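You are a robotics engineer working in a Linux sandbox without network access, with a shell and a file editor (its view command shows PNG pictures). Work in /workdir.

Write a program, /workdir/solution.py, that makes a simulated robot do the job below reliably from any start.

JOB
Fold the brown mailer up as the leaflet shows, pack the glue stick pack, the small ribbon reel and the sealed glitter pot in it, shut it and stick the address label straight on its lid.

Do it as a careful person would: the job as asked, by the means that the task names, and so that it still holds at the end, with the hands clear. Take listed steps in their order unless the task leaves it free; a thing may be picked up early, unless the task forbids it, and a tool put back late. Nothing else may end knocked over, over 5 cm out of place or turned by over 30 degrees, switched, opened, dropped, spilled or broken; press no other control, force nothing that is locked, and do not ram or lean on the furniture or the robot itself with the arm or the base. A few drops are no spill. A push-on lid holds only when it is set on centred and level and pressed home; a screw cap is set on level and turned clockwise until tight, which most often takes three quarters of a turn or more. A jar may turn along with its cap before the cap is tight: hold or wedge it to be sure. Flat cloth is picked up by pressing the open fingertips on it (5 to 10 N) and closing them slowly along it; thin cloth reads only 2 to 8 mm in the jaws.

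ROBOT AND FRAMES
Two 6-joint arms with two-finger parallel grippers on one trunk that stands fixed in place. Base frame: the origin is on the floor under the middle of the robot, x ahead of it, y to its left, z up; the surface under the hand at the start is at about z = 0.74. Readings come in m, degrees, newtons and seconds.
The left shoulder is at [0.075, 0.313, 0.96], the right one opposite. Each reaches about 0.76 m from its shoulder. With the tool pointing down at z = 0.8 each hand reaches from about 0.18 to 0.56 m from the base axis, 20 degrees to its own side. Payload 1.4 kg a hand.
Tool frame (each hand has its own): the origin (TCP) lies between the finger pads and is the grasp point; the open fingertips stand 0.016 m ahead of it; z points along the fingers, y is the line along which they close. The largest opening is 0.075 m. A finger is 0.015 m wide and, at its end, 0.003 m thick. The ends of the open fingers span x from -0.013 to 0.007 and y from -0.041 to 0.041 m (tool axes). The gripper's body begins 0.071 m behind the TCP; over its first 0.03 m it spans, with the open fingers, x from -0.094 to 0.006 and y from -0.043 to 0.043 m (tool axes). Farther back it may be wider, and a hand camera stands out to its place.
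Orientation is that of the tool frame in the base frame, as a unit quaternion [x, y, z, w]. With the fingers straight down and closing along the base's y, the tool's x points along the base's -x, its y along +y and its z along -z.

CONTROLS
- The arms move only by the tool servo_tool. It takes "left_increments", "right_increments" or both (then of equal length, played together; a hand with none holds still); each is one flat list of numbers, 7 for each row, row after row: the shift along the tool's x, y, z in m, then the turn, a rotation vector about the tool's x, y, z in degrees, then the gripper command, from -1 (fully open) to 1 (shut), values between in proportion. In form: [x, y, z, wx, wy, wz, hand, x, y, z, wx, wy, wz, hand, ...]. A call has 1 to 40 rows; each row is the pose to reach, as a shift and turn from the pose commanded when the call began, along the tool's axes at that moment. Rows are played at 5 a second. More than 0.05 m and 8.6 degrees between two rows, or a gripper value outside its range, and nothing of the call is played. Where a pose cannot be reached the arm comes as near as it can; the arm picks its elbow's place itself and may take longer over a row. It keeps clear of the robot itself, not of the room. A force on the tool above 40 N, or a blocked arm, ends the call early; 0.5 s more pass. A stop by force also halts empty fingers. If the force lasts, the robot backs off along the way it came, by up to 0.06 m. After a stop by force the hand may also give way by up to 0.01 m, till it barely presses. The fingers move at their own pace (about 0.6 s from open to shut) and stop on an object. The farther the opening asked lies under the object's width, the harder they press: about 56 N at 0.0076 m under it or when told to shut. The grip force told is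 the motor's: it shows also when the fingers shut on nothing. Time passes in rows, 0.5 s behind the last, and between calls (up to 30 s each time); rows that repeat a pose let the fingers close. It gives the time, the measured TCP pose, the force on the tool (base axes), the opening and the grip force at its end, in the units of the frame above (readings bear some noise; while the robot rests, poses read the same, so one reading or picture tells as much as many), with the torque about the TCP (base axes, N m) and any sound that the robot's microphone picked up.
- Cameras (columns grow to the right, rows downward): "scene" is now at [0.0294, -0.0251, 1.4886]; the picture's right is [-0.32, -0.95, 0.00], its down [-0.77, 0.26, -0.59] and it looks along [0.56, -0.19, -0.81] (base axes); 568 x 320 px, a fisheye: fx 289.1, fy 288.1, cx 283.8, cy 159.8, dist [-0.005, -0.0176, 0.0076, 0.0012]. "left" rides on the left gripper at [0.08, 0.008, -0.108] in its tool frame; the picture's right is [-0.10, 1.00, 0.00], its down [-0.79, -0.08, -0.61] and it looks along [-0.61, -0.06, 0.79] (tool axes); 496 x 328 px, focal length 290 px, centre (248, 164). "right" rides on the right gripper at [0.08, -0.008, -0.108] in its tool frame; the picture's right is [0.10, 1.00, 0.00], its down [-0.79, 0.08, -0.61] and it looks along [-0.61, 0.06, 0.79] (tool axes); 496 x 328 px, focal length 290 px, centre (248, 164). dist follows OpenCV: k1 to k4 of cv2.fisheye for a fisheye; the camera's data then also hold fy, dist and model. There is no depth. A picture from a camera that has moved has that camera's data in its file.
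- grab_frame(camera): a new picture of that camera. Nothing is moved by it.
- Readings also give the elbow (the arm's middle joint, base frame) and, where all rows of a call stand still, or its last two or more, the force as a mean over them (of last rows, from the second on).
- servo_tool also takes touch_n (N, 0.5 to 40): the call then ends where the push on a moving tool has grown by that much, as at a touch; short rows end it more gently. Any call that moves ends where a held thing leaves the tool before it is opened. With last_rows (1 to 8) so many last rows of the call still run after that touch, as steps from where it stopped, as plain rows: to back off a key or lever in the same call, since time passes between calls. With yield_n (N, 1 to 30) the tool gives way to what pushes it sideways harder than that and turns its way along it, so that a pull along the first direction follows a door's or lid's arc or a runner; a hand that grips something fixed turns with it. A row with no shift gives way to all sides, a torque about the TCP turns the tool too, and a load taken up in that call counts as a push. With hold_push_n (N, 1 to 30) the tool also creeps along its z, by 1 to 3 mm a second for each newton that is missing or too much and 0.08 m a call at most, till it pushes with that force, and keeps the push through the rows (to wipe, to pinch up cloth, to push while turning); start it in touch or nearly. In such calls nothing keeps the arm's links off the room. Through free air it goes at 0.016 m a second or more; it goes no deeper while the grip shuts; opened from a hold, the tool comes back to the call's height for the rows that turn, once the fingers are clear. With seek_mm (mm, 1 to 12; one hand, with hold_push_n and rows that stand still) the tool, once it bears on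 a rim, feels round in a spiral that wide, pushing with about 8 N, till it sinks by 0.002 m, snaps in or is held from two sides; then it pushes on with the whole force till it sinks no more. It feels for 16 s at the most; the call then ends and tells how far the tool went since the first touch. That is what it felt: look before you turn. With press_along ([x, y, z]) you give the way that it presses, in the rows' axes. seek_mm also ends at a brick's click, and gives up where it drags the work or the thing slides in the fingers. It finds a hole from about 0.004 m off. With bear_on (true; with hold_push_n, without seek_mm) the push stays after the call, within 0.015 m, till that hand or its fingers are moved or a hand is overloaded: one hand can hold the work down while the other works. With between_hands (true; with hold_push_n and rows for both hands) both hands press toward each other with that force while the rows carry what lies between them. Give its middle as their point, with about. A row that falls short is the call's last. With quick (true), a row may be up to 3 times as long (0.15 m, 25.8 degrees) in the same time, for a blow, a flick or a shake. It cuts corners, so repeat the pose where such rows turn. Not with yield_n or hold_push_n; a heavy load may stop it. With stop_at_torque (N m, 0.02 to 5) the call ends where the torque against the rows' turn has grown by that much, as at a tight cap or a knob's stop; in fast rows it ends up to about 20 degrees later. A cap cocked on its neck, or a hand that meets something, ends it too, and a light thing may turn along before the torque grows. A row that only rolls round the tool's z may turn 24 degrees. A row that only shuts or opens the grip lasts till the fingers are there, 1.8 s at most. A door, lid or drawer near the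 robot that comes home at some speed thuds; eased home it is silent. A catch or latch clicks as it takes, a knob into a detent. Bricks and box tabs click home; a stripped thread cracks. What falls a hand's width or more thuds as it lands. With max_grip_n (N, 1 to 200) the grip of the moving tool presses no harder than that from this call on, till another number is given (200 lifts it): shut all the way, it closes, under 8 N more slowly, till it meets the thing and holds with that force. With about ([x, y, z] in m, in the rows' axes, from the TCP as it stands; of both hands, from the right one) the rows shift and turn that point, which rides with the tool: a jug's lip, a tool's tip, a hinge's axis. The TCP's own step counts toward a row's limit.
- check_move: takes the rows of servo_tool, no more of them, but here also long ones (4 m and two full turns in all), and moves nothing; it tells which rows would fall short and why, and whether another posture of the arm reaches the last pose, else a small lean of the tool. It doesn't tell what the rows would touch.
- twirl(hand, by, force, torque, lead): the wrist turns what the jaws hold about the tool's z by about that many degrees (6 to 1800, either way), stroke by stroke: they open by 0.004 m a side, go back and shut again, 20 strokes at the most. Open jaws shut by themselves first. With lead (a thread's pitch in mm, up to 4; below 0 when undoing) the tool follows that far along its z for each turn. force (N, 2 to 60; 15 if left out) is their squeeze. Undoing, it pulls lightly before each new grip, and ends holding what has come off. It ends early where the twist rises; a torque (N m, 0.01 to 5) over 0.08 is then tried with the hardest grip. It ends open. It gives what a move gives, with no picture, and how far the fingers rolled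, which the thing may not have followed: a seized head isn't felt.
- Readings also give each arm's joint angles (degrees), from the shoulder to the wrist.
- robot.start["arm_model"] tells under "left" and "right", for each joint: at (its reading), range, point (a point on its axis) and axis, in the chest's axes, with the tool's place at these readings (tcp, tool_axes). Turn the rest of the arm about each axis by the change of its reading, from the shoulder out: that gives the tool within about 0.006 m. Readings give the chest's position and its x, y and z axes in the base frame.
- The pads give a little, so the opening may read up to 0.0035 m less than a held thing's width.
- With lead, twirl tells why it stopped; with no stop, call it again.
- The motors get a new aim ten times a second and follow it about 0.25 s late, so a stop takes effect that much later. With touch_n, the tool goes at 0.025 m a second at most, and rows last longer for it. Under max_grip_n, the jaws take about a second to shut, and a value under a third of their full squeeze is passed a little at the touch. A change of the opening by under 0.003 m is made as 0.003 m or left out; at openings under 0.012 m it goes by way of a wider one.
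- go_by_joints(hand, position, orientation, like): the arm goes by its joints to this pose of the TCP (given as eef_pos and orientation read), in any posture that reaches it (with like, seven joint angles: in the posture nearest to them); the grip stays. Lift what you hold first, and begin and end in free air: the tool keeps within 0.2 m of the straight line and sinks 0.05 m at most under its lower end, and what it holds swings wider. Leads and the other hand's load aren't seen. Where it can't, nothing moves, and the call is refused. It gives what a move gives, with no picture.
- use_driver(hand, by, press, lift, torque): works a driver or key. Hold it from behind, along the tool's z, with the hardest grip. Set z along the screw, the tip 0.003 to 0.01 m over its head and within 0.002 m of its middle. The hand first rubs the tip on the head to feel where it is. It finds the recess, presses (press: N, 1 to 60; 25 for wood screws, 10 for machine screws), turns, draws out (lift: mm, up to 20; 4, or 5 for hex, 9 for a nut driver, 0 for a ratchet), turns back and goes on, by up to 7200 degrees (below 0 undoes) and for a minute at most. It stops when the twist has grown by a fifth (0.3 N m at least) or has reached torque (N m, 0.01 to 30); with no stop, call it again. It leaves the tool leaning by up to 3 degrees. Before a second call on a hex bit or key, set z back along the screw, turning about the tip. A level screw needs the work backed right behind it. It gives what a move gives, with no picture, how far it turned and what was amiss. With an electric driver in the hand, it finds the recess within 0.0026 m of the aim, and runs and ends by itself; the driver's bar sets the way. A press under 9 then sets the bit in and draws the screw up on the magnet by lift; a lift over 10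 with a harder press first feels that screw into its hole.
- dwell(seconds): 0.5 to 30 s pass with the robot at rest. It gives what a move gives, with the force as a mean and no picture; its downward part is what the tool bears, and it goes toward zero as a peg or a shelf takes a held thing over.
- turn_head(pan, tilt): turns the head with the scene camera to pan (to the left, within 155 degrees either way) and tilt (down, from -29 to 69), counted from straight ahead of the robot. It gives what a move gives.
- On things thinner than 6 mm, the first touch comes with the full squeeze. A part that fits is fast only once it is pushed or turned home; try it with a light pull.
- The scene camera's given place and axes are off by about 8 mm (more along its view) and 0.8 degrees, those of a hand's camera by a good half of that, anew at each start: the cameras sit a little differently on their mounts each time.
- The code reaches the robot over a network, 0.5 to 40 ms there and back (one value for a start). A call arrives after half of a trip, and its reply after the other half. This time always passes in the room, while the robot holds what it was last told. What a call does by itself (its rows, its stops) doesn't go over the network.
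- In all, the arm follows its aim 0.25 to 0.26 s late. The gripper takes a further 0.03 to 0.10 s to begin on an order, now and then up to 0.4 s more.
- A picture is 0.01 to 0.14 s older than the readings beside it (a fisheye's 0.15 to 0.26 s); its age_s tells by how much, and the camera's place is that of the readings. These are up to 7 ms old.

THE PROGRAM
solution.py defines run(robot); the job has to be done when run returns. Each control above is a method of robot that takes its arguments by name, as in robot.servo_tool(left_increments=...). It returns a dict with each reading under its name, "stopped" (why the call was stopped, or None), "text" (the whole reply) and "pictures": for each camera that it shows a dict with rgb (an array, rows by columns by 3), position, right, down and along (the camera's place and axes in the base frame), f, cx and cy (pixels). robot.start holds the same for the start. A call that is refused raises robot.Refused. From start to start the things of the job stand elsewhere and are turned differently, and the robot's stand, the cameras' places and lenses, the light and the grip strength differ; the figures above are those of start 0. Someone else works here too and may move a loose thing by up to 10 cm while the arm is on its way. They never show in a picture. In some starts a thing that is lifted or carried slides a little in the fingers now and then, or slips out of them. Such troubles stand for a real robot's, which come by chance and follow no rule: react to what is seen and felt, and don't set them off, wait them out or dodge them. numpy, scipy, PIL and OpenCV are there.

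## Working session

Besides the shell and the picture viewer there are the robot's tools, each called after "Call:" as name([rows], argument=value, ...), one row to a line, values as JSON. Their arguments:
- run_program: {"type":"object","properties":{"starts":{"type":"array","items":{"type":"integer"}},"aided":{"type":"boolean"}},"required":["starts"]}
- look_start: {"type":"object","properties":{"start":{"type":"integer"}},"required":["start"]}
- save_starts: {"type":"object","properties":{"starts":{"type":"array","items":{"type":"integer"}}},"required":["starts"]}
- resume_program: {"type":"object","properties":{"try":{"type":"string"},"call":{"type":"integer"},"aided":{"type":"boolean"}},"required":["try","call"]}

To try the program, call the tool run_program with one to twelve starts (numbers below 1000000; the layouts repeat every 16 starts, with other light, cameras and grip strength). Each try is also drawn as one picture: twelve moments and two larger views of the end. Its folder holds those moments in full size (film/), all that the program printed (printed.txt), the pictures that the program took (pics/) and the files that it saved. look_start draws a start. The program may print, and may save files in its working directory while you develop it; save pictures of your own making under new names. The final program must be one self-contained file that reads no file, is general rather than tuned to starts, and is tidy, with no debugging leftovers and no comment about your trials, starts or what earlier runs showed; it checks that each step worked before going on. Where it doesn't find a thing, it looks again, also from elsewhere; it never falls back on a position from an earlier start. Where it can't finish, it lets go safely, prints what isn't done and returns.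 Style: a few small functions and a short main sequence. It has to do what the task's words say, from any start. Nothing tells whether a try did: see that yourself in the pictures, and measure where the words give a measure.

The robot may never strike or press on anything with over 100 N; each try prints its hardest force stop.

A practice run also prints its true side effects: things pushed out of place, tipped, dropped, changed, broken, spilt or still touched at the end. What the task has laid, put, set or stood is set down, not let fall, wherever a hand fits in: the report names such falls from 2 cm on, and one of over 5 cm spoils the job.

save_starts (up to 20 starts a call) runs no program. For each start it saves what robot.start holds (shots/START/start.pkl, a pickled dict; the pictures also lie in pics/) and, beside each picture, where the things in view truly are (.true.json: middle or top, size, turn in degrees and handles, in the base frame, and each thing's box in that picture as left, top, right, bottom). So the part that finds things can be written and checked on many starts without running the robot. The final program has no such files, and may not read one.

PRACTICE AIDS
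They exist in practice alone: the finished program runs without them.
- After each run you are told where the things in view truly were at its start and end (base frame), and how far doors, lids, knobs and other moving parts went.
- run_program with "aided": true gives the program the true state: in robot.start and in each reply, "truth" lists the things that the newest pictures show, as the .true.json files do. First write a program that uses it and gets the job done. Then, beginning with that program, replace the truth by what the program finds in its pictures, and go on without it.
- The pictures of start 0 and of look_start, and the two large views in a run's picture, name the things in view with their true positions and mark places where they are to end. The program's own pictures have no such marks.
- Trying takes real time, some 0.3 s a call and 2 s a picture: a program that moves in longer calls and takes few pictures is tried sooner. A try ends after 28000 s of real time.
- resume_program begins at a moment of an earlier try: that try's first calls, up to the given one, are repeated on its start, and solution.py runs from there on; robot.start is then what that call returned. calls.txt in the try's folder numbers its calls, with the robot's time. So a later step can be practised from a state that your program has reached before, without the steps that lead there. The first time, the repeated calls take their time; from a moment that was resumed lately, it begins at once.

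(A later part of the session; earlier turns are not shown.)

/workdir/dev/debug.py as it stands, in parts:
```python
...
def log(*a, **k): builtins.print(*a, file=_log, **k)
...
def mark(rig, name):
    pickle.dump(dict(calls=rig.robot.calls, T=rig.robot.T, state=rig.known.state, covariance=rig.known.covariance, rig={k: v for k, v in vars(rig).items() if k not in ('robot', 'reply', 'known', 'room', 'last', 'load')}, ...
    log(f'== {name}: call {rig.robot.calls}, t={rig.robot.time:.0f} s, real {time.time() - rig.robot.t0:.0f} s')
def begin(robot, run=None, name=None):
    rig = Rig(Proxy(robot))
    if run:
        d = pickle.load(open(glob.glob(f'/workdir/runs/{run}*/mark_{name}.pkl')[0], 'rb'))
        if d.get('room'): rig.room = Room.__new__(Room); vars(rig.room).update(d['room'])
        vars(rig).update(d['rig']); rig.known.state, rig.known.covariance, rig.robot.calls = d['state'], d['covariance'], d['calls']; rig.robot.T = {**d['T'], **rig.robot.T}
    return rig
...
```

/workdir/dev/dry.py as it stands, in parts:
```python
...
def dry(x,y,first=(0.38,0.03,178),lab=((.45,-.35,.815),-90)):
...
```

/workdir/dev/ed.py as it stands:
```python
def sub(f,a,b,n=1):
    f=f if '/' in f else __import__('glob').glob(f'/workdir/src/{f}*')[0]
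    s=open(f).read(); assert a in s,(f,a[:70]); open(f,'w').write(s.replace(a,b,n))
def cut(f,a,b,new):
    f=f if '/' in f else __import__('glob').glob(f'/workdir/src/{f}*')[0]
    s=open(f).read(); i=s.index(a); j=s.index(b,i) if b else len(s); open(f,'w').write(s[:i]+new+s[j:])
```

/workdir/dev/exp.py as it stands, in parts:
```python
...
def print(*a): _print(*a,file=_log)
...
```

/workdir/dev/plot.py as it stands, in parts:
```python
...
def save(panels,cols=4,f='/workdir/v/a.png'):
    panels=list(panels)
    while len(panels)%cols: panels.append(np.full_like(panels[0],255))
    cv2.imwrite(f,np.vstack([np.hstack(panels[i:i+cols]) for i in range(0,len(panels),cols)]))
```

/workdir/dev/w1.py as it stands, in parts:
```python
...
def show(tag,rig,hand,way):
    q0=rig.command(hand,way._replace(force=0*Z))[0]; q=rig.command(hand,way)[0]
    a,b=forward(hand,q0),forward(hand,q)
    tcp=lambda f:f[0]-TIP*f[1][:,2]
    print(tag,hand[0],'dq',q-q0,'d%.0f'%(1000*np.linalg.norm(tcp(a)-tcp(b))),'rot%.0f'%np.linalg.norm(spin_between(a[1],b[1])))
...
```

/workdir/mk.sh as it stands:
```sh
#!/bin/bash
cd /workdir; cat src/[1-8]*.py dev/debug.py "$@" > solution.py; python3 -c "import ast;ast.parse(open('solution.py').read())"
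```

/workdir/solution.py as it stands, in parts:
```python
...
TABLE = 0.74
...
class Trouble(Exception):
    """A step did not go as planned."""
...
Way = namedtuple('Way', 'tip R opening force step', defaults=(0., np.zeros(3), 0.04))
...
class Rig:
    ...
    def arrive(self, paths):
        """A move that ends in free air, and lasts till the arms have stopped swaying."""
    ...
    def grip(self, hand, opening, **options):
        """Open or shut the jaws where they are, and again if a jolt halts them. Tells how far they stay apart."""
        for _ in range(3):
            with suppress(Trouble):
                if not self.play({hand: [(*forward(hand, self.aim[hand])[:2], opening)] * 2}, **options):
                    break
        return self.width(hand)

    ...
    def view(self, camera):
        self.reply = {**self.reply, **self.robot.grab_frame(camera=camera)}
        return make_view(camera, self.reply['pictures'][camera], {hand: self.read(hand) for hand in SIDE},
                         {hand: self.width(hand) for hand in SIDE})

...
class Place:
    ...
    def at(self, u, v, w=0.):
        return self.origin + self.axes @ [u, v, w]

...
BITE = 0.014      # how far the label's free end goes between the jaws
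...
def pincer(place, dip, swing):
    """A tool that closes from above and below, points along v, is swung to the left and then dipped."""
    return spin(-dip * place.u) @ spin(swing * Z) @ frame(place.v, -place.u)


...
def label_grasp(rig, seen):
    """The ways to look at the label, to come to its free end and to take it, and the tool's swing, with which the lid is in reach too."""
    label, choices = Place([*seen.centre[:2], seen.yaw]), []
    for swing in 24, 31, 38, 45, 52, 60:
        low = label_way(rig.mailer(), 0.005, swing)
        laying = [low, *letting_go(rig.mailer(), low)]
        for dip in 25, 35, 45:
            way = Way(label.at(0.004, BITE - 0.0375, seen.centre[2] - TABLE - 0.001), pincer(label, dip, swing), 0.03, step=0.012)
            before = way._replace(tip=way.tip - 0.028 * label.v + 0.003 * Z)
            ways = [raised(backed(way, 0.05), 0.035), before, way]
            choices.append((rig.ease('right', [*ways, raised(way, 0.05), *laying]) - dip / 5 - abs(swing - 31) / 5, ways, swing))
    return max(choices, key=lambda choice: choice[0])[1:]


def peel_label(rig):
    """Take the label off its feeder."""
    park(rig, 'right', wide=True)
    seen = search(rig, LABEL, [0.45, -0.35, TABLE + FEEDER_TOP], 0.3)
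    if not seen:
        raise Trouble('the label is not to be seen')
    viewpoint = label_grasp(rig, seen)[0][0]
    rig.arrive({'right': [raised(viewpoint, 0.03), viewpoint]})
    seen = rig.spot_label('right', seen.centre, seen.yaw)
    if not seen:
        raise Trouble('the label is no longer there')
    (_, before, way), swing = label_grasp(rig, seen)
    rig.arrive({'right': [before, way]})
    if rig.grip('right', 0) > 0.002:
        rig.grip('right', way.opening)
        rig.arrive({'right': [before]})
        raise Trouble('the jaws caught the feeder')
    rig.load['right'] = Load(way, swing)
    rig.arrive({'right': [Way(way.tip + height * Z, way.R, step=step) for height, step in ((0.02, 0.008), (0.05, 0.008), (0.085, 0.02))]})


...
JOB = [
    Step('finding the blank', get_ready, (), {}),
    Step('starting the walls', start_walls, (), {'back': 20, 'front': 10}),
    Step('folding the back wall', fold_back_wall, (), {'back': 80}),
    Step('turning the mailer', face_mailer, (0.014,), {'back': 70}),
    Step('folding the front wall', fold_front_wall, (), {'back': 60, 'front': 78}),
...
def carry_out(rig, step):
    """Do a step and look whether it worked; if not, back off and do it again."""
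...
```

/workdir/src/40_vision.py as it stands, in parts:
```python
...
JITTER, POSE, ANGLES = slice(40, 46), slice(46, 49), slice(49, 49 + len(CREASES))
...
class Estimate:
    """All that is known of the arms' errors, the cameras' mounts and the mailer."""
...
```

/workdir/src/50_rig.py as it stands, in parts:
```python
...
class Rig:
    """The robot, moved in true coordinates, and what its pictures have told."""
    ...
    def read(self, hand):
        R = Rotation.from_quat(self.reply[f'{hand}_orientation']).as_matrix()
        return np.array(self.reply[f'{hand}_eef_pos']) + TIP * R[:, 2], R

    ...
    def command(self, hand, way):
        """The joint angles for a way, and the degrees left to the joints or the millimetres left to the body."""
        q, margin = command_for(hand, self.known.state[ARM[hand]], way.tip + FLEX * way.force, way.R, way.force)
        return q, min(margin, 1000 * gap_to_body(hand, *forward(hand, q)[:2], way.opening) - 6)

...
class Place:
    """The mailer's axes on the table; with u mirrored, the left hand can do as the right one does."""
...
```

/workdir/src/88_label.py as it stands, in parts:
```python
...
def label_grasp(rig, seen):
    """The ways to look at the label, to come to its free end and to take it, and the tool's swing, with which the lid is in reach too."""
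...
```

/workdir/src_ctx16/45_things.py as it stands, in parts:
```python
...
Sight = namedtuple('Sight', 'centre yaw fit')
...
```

```bash
cd /workdir && python3 - <<'E'
import pickle,glob
d=pickle.load(open('runs/104_start70/mark_s18.pkl','rb'))
print(d['T'].get('label feeder'))
E
for r in runs/104_start*; do echo $r $(grep -A9 "spot right label" $r/log.txt | grep -E "peel_label|grip" | head -2 | cut -d'|' -f1); done; grep -h "caught the feeder" -r runs/*/log.txt | wc -l;  grep -l "caught the feeder" -r runs/*/log.txt; cat runs/106_start102/pics/669_right.json | head -c 900
```

```text
{'name': 'label feeder', 'centre': [0.364, -0.301, 0.777], 'size': [0.12, 0.118, 0.075], 'yaw': -94.0, 'tilt': 0, 'foot_top_z': [0.74, 0.815]}
runs/104_start64 587 peel_label: r(379 5 78) e(1 1 0) F(-2 -2 0) w30 589 grip r(379 7 84) F(1 -2 1) w0.1/56N
runs/104_start65 606 peel_label: r(383 128 81) e(3 4 3) F(2 1 -1) w30 608 grip r(383 127 85) F(-2 -2 0) w0.3/58N
runs/104_start67 658 peel_label: r(307 -11 76) e(1 1 2) F(-0 -1 -1) w30 660 grip r(307 -11 77) F(2 -3 2) w0.2/55N
runs/104_start70 580 peel_label: r(328 -164 77) e(-0 -3 2) F(5 -7 3) w30 582 grip r(330 -157 89) F(2 -2 5) w0.4/54N
runs/104_start71 611 peel_label: r(373 -57 77) e(-1 0 1) F(-0 -1 0) w30 613 grip r(373 -57 82) F(-0 -1 2) w0.3/51N
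runs/104_start72 693 peel_label: r(335 22 78) e(2 -0 1) F(-3 -1 2) w30 695 grip r(337 26 82) F(1 -1 1) w0.2/58N
runs/104_start74 582 peel_label: r(375 -170 76) e(-2 0 0) F(0 -1 1) w30 584 grip r(374 -168 84) F(-0 -2 4) w0.3/60N
runs/104_start76 655 peel_label: r(291 -32 77) e(1 1 2) F(-1 -1 1) w30 657 grip r(291 -30 80) F(0 -1 1) w0.3/59N
runs/104_start78 578 peel_label: r(330 -130 76) e(-2 1 -1) F(-1 -1 1) w30 580 grip r(329 -130 82) F(-0 -1 3) w0.2/58N
runs/104_start79 598 peel_label: r(343 -138 77) e(-1 2 1) F(-1 -0 -2) w30 600 grip r(344 -136 84) F(-1 -3 3) w0.4/52N
runs/104_start85 573 peel_label: r(328 -73 79) e(1 0 2) F(-1 -2 0) w30 575 grip r(328 -72 89) F(-1 -2 5) w0.3/52N
runs/104_start91 668 peel_label: r(325 -54 78) e(0 2 1) F(-1 0 -0) w30 670 grip r(323 -52 83) F(0 -0 1) w0.2/52N
1
runs/099_start22/log.txt
{"position": [0.1673, -0.3967, 0.9337], "right": [0.5218, -0.0053, 0.8531], "down": [0.2836, -0.942, -0.1793], "along": [0.8046, 0.3355, -0.49], "f": 289.6, "cx": 248.0, "cy": 164.0, "age_s": 0.027}
```

```bash
cd /workdir && grep -A32 "sticking the label" runs/099_start22/log.txt | cut -c1-170; cat dev/dry2.py | head -40; grep -n "FINGER\|TIP =" src/*.py | head
```

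```text
-- 17 sticking the label on
447 overlook_lid: l(-29 -14 187) e(1 -4 2) F(2 1 0) w0 | (417 22 741) -89 t0 
448   look left ok n164 0.57 dtip(-1 2 0) (404 27 -89) front=88~0 back=89~0 lid=97~1 flap=90~2 LfrontE=87~1 LbackE=88~1 Louter=90~0 Ltop=90~1 Linner=87~1 Lwing=87~1 Rfron
449   spot left label: None | (319 -298 815) y-94 t0
451   spot scene label: (309 -295 815) y-93.8 f0.99 | (319 -298 815) y-94 t0
452 peel_label: r(363 -145 126) e(-3 0 3) F(-2 -1 2) w30 | (417 22 741) -89 t0 
453   spot right label: (307 -296 818) y-94.3 f0.93 | (319 -298 815) y-94 t0
454 peel_label: r(324 -124 76) e(1 1 -1) F(0 -1 -0) w30 | (417 22 741) -89 t0 
455 grip r(326 -120 83) F(-1 -3 12) w4.5/54N | (417 22 741) -89 t0 
456 grip r(326 -119 81) F(0 -0 1) w30.5/0N | (417 22 741) -89 t0 
457 peel_label: r(320 -153 81) e(-1 -1 1) F(1 1 -1) w30 | (417 22 741) -89 t0 
   TROUBLE the jaws caught the feeder
458 retreat: l(-62 -29 255) e(-1 1 -3) F(-1 -1 -2) w0 | (417 22 741) -89 t0 
459 grip r(320 -154 81) F(-0 0 0) w50.4/0N | (417 22 741) -89 t0 
460 retreat: r(323 -155 138) e(3 -1 -3) F(1 1 -2) w50 | (417 22 741) -89 t0 
464   look scene ok n237 0.80  (405 27 -89) front=88~0 back=89~0 lid=98~2 flap=90~2 LfrontE=87~1 LbackE=88~1 Louter=90~0 Ltop=90~1 Linner=87~1 Lwing=87~1 RfrontE=86~1 Rba
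464   look left ok n205 0.72 dtip(0 -1 0) (405 27 -89) front=88~0 back=89~0 lid=98~1 flap=90~2 LfrontE=87~1 LbackE=88~1 Louter=90~0 Ltop=90~1 Linner=87~1 Lwing=87~1 Rfron
464   look right ok n202 0.71 dtip(0 -0 -0) (405 27 -89) front=88~0 back=89~0 lid=97~1 flap=90~2 LfrontE=87~1 LbackE=88~1 Louter=90~0 Ltop=90~1 Linner=87~1 Lwing=87~1 Rfr
464 SURVEY lid 97>97/92 cpu0.9
465 overlook_lid: l(-30 -9 182) e(-0 1 -3) F(-2 -3 -0) w0 | (417 22 741) -89 t0 
466   look left ok n166 0.61 dtip(0 1 0) (404 27 -89) front=88~0 back=89~0 lid=97~1 flap=90~2 LfrontE=87~1 LbackE=88~1 Louter=90~0 Ltop=90~1 Linner=87~1 Lwing=87~1 Rfront
467   spot left label: None | (319 -298 815) y-94 t0
469   spot scene label: (309 -295 815) y-93.7 f0.98 | (319 -298 815) y-94 t0
470 peel_label: r(365 -149 123) e(-0 -3 -0) F(-2 -1 2) w30 | (417 22 741) -89 t0 
471   spot right label: (307 -296 817) y-95.8 f0.95 | (319 -298 815) y-94 t0
472 peel_label: r(321 -132 80) e(-2 -7 4) F(-0 -5 5) w30 | (417 22 741) -89 t0 
473 grip r(322 -122 91) F(0 -3 5) w0.3/54N | (417 22 741) -89 t0 
474 peel_label: r(321 -120 156) e(-2 5 -5) F(0 -0 -1) w0 | (417 22 741) -89 t0 
475 overlook_lid: l(-31 -11 186) e(-1 -1 1) F(-1 -2 -1) w0 | (417 22 741) -89 t0 
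476   look left ok n163 0.59 dtip(-0 1 0) (404 27 -90) front=88~0 back=89~0 lid=97~0 flap=90~2 LfrontE=87~1 LbackE=88~1 Louter=90~0 Ltop=90~1 Linner=87~1 Lwing=87~1 Rfron
477 line_up_label: r(88 -10 141) e(4 -2 -4) F(1 -1 1) w0 | (417 22 741) -89 t0 
478 line_up_label: r(25 -8 109) e(1 0 -2) F(1 -0 1) w0 | (417 22 741) -89 t0 
479   spot left label: (414 8 832) y-90.4 f0.84 | (427 0 827) y-90 t44
"""Dry run: adaptation angles, arm-arm margins and clearance from the layout's things."""
exec(open('/workdir/dev/dry.py').read().split("if __name__")[0])
L=pickle.load(open('/workdir/dev/layouts.pkl','rb'))
def room_of(s):
    fs=sorted(glob.glob(f'/workdir/runs/*_start{s}/mark_s0.pkl'))
    if fs:
        d=pickle.load(open(fs[-1],'rb')); v=load_view(sorted(glob.glob(fs[-1][:-11]+'view*'))[0])[0]; return Room(d['state'],v),d['state']
    r=pickle.load(open(f'/workdir/shots/{s}/start.pkl','rb')); v=view_of(dict(read=r,cam='scene',pic=r['pictures']['scene'])); k=Estimate(); m=L[s]['brown mailer']
    k.reset(POSE,[*m['centre'][:2],m['yaw']],(.01,.01,3)); k.take_in(v); return Room(k.state,v),k.state
def report(rig,rec,room=None,layout=None):
    adapt={}; arm={}; hit={}
    for step,who,hands,a,b,ang,pose in rec:
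        key=('L' if 'left' in step else 'R' if 'right' in step else '')+who
        rig.known.state[POSE]=pose; c=dict(b)
        for h in hands:
            try: c[h]=rig.adapted(h,b[h]); adapt[key+':'+h[0]]=max(adapt.get(key+':'+h[0],0),np.linalg.norm(spin_between(b[h].R,c[h].R)))
            except Trouble: adapt[key+':'+h[0]]=99
            if room is not None and 'pack' not in step and 'label' not in step:
                for t in .33,.66,1:
                    B=hand_balls(a[h].tip+(b[h].tip-a[h].tip)*t,a[h].R@spin(spin_between(a[h].R,c[h].R)*t),b[h].opening); up=B[:,2]-TABLE
                    g=np.hypot(room.clearance(B),np.maximum(0,up-np.where(B[:,1]<pose[1],0.075,0.012)))-B[:,3]
                    if g.min()<0.012: k=key+':'+h[0]+('F' if B[g.argmin(),1]<pose[1] else 'B'); hit[k]=min(hit.get(k,1),g.min())
                    for n in 'glue stick pack','small ribbon reel','sealed glitter pot':
                        it=L[layout][n]; d=Place([*it['centre'][:2],it['yaw']]); q=(B[:,:3]-d.origin)@d.axes
                        flat=np.hypot(*np.maximum(0,np.abs(q[:,:2])-np.array(it['size'][:2])/2).T) if 'pack' in n else np.maximum(0,np.hypot(*q[:,:2].T)-it['size'][0]/2)
                        g=np.hypot(flat,np.maximum(0,B[:,2]-it['foot_top_z'][1]))-B[:,3]
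                        if g.min()<0.012: k=key+':'+h[0]+n.split()[-1]; hit[k]=min(hit.get(k,1),g.min())
        if np.linalg.norm(c['left'].tip-c['right'].tip)<0.35:
            C={h:forward(h,rig.command(h,w)[0]) for h,w in c.items()}; Bc={h:arm_balls(h,*C[h][:2],0.) for h in c}
            g=min(1000*np.linalg.norm(C['left'][3][4]-C['right'][3][4])-155,1000*min(np.min(np.linalg.norm(Bc[p][-12:,None,:3]-Bc[q][None,18:,:3],axis=2)-Bc[q][None,18:,3]) for p,q in (('left','right'),('right','left')))-75)
            arm[key]=min(arm.get(key,99),g)
    print('  adapt',' '.join(f'{k}={v:.0f}' for k,v in adapt.items() if v>3),'| arm',' '.join(f'{k}={v:.0f}' for k,v in arm.items() if v<0),'| hit',' '.join(f'{k}={1000*v:.0f}' for k,v in hit.items() if v<0.006))
if __name__=='__main__':
    if sys.argv[1]=='grid':
        for spec in sys.argv[2:]:
            x,y,x1,y1=map(float,spec.split(',')); print(spec); report(*dry(x,y,(x1,y1,178)))
    else:
        for s in map(int,sys.argv[1:]):
            room,state=room_of(s); g1,g2=first_place(room),second_place(room); print(s,g1[:2],g2[:2]); report(*dry(*g2[:2],g1,(L[s%16]['address label']['centre'],L[s%16]['address label']['yaw'])),room,s%16)
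src/20_arm.py:8:TIP = 0.016                                      # the fingertips stand this far ahead of the TCP
```

```bash
cd /workdir && cat > dev/lg6.py <<'E'
exec(open('/workdir/dev/dry.py').read().split("if __name__")[0])
L=pickle.load(open('/workdir/dev/layouts.pkl','rb'))
for run in sorted(glob.glob('/workdir/runs/104_start*')):
    s=int(run.split('start')[1]); d=pickle.load(open(run+'/mark_s17.pkl','rb'))
    rig=Rig.__new__(Rig); rig.known=Estimate(); rig.known.state=d['state']
    t=L[s%16]['address label']; seen=Sight(np.array(t['centre']),t['yaw'],1)
    (v,b,w),swing=label_grasp(rig,seen); lab=Place([*seen.centre[:2],seen.yaw])
    dip=np.degrees(np.arcsin(-w.R[2,2]/np.cos(np.radians(swing))))
    o=[]
    for op in 0.03,0.0:
        for y in op/2,-op/2:
            for x in -0.01,0.005:
                p=lab.axes.T@(w.tip+w.R@[x,y,0]-seen.centre)*1000; o.append(f'({p[0]:.0f} {p[1]+37.5:.0f} {p[2]:.0f})')
    print(s,s%16,swing,round(dip),[round(rig.command('right',k)[1]) for k in (v,b,w)],' '.join(o[:6]))
E
python3 dev/lg6.py; sed -n 1,20p dev/dry.py
```

```text
64 0 24 35 [10, 25, 29] (13 26 9) (-1 21 12) (13 9 -16) (-1 4 -12) (13 17 -3) (-1 12 0)
65 1 24 25 [-33, -11, -13] (13 24 11) (-1 18 13) (13 11 -16) (-1 6 -14) (13 18 -3) (-1 12 -0)
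67 3 38 35 [26, 21, 28] (12 28 8) (0 20 13) (12 10 -17) (0 3 -12) (12 19 -5) (0 11 1)
70 6 60 45 [19, 12, 24] (9 31 3) (2 22 13) (9 10 -18) (2 0 -9) (9 20 -7) (2 11 2)
71 7 31 25 [14, 21, 20] (13 25 10) (-0 18 14) (13 12 -17) (-0 5 -14) (13 19 -3) (-0 12 0)
72 8 31 25 [22, 23, 25] (13 25 10) (-0 18 14) (13 12 -17) (-0 5 -14) (13 19 -3) (-0 12 0)
74 10 31 45 [11, -5, 4] (13 28 6) (-0 23 11) (13 7 -15) (-0 2 -10) (13 18 -5) (-0 12 1)
76 12 45 35 [27, 23, 29] (11 28 7) (0 20 13) (11 11 -17) (0 3 -11) (11 20 -5) (0 11 1)
78 14 38 35 [26, 25, 24] (12 28 8) (0 20 13) (12 10 -17) (0 3 -12) (12 19 -5) (0 11 1)
79 15 24 45 [29, 14, 20] (13 27 7) (-1 23 11) (13 6 -14) (-1 2 -10) (13 17 -4) (-1 13 0)
85 5 31 35 [16, 31, 32] (13 27 8) (-0 20 13) (13 10 -16) (-0 3 -12) (13 18 -4) (-0 12 0)
91 11 31 25 [11, 24, 21] (13 25 10) (-0 18 14) (13 12 -17) (-0 5 -14) (13 19 -3) (-0 12 0)
"""Kinematic dry run of the job: reach, and clearance of free-air paths."""
exec(open('/workdir/dev/kit.py').read())
import traceback
class Fake:
    class Refused(Exception): pass
    def __init__(s):
        s.P={'left':(np.array([.3,.55,.957]),DOWN.copy()),'right':(np.array([.27,-.07,1.]),DOWN.copy())}; s.w={h:OPEN for h in SIDE}; s.start=s.reply(); s.trace=[]; s.t=0; s.calls=0
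    def reply(s):
        r={'stopped':None,'text':'click'}
        for h,(p,R) in s.P.items(): r[h+'_eef_pos']=p; r[h+'_orientation']=Rotation.from_matrix(R).as_quat(); r[h+'_grip_width']=max(s.w[h],0.002)
        return r
    def servo_tool(s,**k):
        for h in SIDE:
            if h+'_increments' in k:
                rows=np.reshape(k[h+'_increments'],(-1,7)); p,R=s.P[h]; s.P[h]=p+R@rows[-1,:3],R@spin(rows[-1,3:6]); s.w[h]=(1-rows[-1,6])/2*OPEN
        s.t+=len(rows)/5+.5; s.calls+=1
        return s.reply()
    def dwell(s,seconds): s.t+=seconds; return s.reply()
    def turn_head(s,**k): return s.reply()
def dry(x,y,first=(0.38,0.03,178),lab=((.45,-.35,.815),-90)):
```

```bash
cd /workdir && cat > dev/ends.py <<'E'
import sys,glob,json,numpy as np
from PIL import Image,ImageDraw
run=sys.argv[1]; ds=sorted(glob.glob(f'/workdir/runs/{run}_start*'),key=lambda d:int(d.split('start')[1]))
im=Image.new('RGB',(4*400,3*300))
for i,d in enumerate(ds):
    fs=sorted(glob.glob(d+'/pics/*_left.png'))
    a=Image.open(fs[-2]).crop((68,0,468,300)); ImageDraw.Draw(a).text((4,4),d.split('_')[-1],fill='yellow'); im.paste(a,((i%4)*400,(i//4)*300))
    print(d,open(d+'/printed.txt').read()[:200])
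im.save('/tmp/ends.png')
E
python3 dev/ends.py 106; ls runs/106_start96/film; ls runs/106_start96/pics | tail -22
```

```text
/workdir/runs/106_start96 
/workdir/runs/106_start97 
/workdir/runs/106_start98 
/workdir/runs/106_start99 
/workdir/runs/106_start100 
/workdir/runs/106_start101 
/workdir/runs/106_start102 Gave up because the jaws caught the feeder. Not done: sticking the label on

/workdir/runs/106_start103 
/workdir/runs/106_start104 
/workdir/runs/106_start105 
/workdir/runs/106_start106 
/workdir/runs/106_start107 
00_0s.png
01_65s.png
02_110s.png
03_197s.png
04_341s.png
05_460s.png
06_594s.png
07_703s.png
08_802s.png
09_964s.png
10_980s.png
11_1060s.png
612_left.json
612_left.png
615_scene.json
615_scene.png
618_right.json
618_right.png
627_left.json
627_left.png
631_left.json
631_left.png
634_left.json
634_left.png
654_left.json
654_left.png
655_left.json
655_left.png
658_scene.json
658_scene.png
659_left.json
659_left.png
660_right.json
660_right.png
```

View /tmp/ends.png

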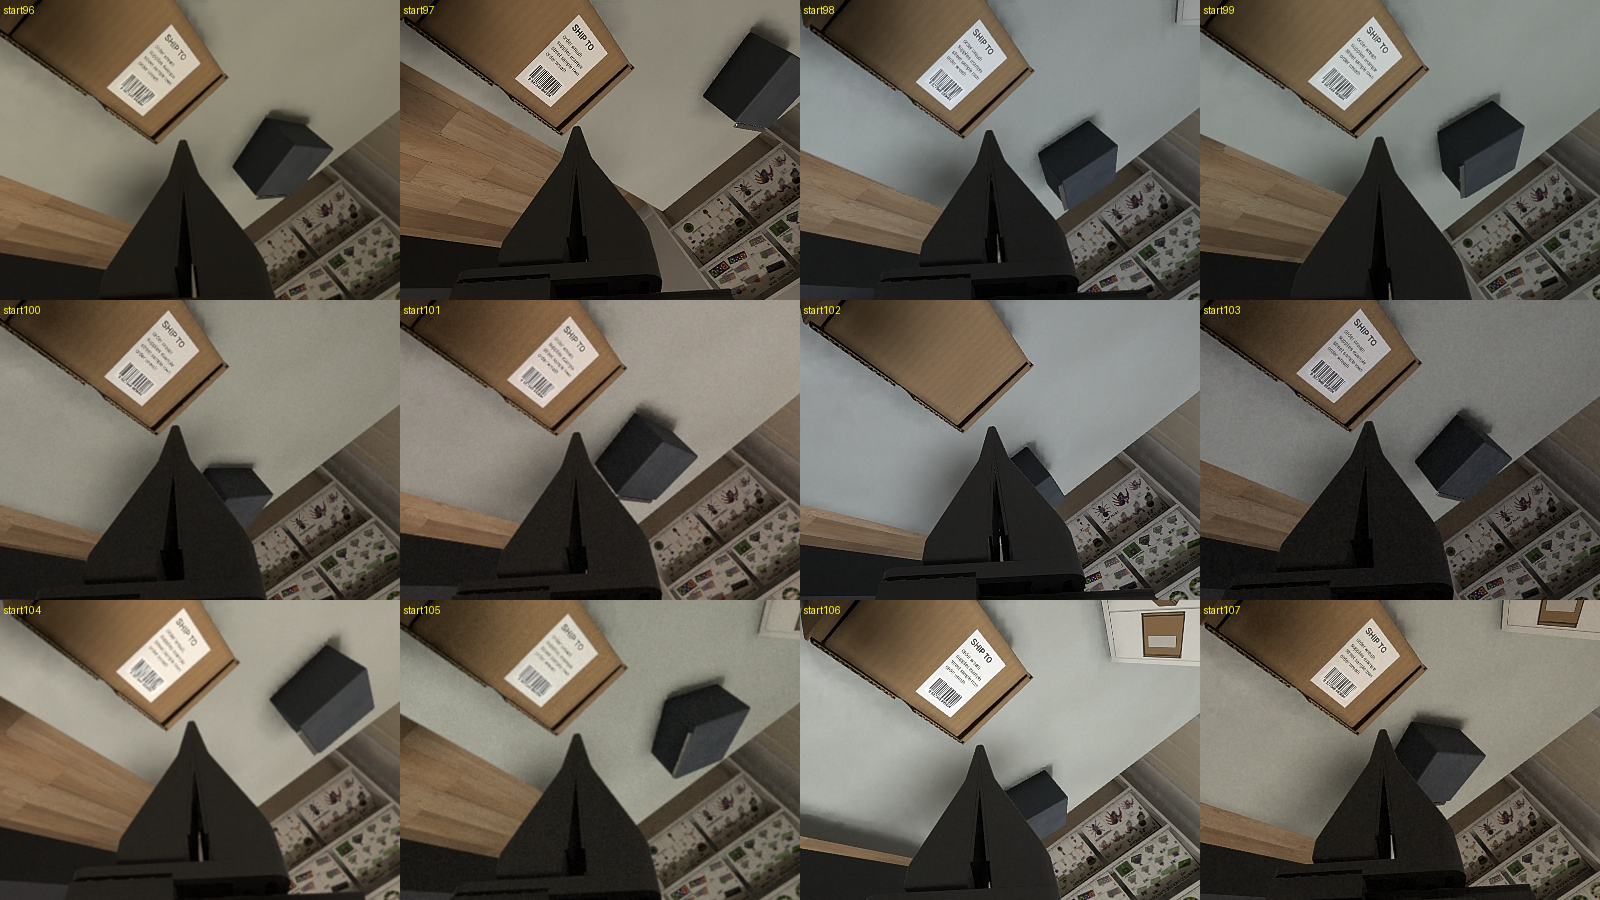

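```bash
cd /workdir && cp solution.py solution_106.py && cp -r src src_ctx17 && python3 - <<'E'
exec(open('/workdir/dev/ed.py').read())
sub('88','''            way = Way(label.at(0.004, BITE - 0.0375, seen.centre[2] - TABLE - 0.001), pincer(label, dip, swing), 0.03, step=0.012)
''','''            R = pincer(label, dip, swing)
            corner = label.at(0.013, BITE + 0.004 - 0.0375, seen.centre[2] - TABLE - 0.002)  # of the fingertips, the one nearest to the feeder
            way = Way(corner + 0.01 * R[:, 0], R, 0.03, step=0.012)
''')
sub('88','''    rig.arrive({'right': [before, way]})
    if rig.grip('right', 0) > 0.002:
        rig.grip('right', way.opening)
        rig.arrive({'right': [before]})
        raise Trouble('the jaws caught the feeder')
''','''    way = pinch_label(rig, before, way)
''')
sub('88','''def peel_label(rig):''','''def pinch_label(rig, before, way):
    """Shut the jaws on the label's free end, and farther out if they catch the feeder's lip. Tells the way in which they hold."""
    for back in 0, 0.15, 0.3:
        pinch = way._replace(tip=way.tip + back * (before.tip - way.tip))
        rig.arrive({'right': [before, pinch]})
        if rig.grip('right', 0) < 0.002:
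            return pinch
        rig.grip('right', way.opening)
    rig.arrive({'right': [before]})
    raise Trouble('the jaws caught the feeder')


def peel_label(rig):''')
E
python3 dev/lg6.py; cat > dev/peel.py <<'E'
TRIES = 3
def test(robot):
    rig = begin(robot); carry_out(rig, JOB[0]); mark(rig, 's0')
    peel_label(rig); rig.view('right'); rig.view('scene'); show(rig)
E
./mk.sh dev/peel.py
```

```text
64 0 24 35 [10, 25, 29] (13 27 10) (-1 22 14) (13 9 -14) (-1 4 -11) (13 18 -2) (-1 13 1)
65 1 24 25 [-33, -11, -13] (13 24 12) (-1 19 14) (13 12 -16) (-1 6 -13) (13 18 -2) (-1 12 1)
67 3 38 35 [26, 21, 27] (13 27 10) (1 19 16) (13 9 -14) (1 2 -9) (13 18 -2) (1 10 3)
70 6 60 45 [17, 11, 25] (13 29 9) (6 19 18) (13 7 -13) (6 -2 -3) (13 18 -2) (6 9 7)
71 7 31 35 [17, 29, 28] (13 27 10) (0 20 15) (13 9 -14) (0 3 -10) (13 18 -2) (0 12 2)
72 8 31 25 [22, 23, 25] (13 24 12) (0 17 15) (13 12 -16) (0 5 -12) (13 18 -2) (0 11 1)
74 10 31 45 [13, -5, 7] (13 29 9) (0 23 14) (13 7 -13) (0 2 -7) (13 18 -2) (0 13 3)
76 12 45 35 [28, 22, 29] (13 27 10) (2 18 16) (13 9 -14) (2 1 -8) (13 18 -2) (2 9 4)
78 14 38 35 [26, 25, 24] (13 27 10) (1 19 16) (13 9 -14) (1 2 -9) (13 18 -2) (1 10 3)
79 15 24 45 [29, 15, 22] (13 29 9) (-1 24 13) (13 7 -13) (-1 3 -8) (13 18 -2) (-1 14 2)
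85 5 31 35 [16, 32, 32] (13 27 10) (0 20 15) (13 9 -14) (0 3 -10) (13 18 -2) (0 12 2)
91 11 31 25 [11, 24, 21] (13 24 12) (0 17 15) (13 12 -16) (0 5 -12) (13 18 -2) (0 11 1)
```

```bash
cd /workdir && cat > dev/peel.py <<'E'
TRIES = 3
DEEP = 0.0
_lg = label_grasp
def label_grasp(rig, seen):
    return _lg(rig, seen._replace(centre=seen.centre + DEEP * Place([0, 0, seen.yaw]).v))
def test(robot):
    rig = begin(robot); carry_out(rig, JOB[0]); mark(rig, 's0')
    rig.known.state[POSE] = 0.42, float(np.clip(rig.robot.T['address label']['centre'][1] + 0.33, -0.15, 0.035)), -87
    try: peel_label(rig)
    except Trouble as t: log('TROUBLE', t)
    log('swing', rig.load.get('right', (0, 0))[1])
    rig.view('right'); rig.view('scene'); show(rig)
E
./mk.sh dev/peel.py
```

```text
(no output)
```

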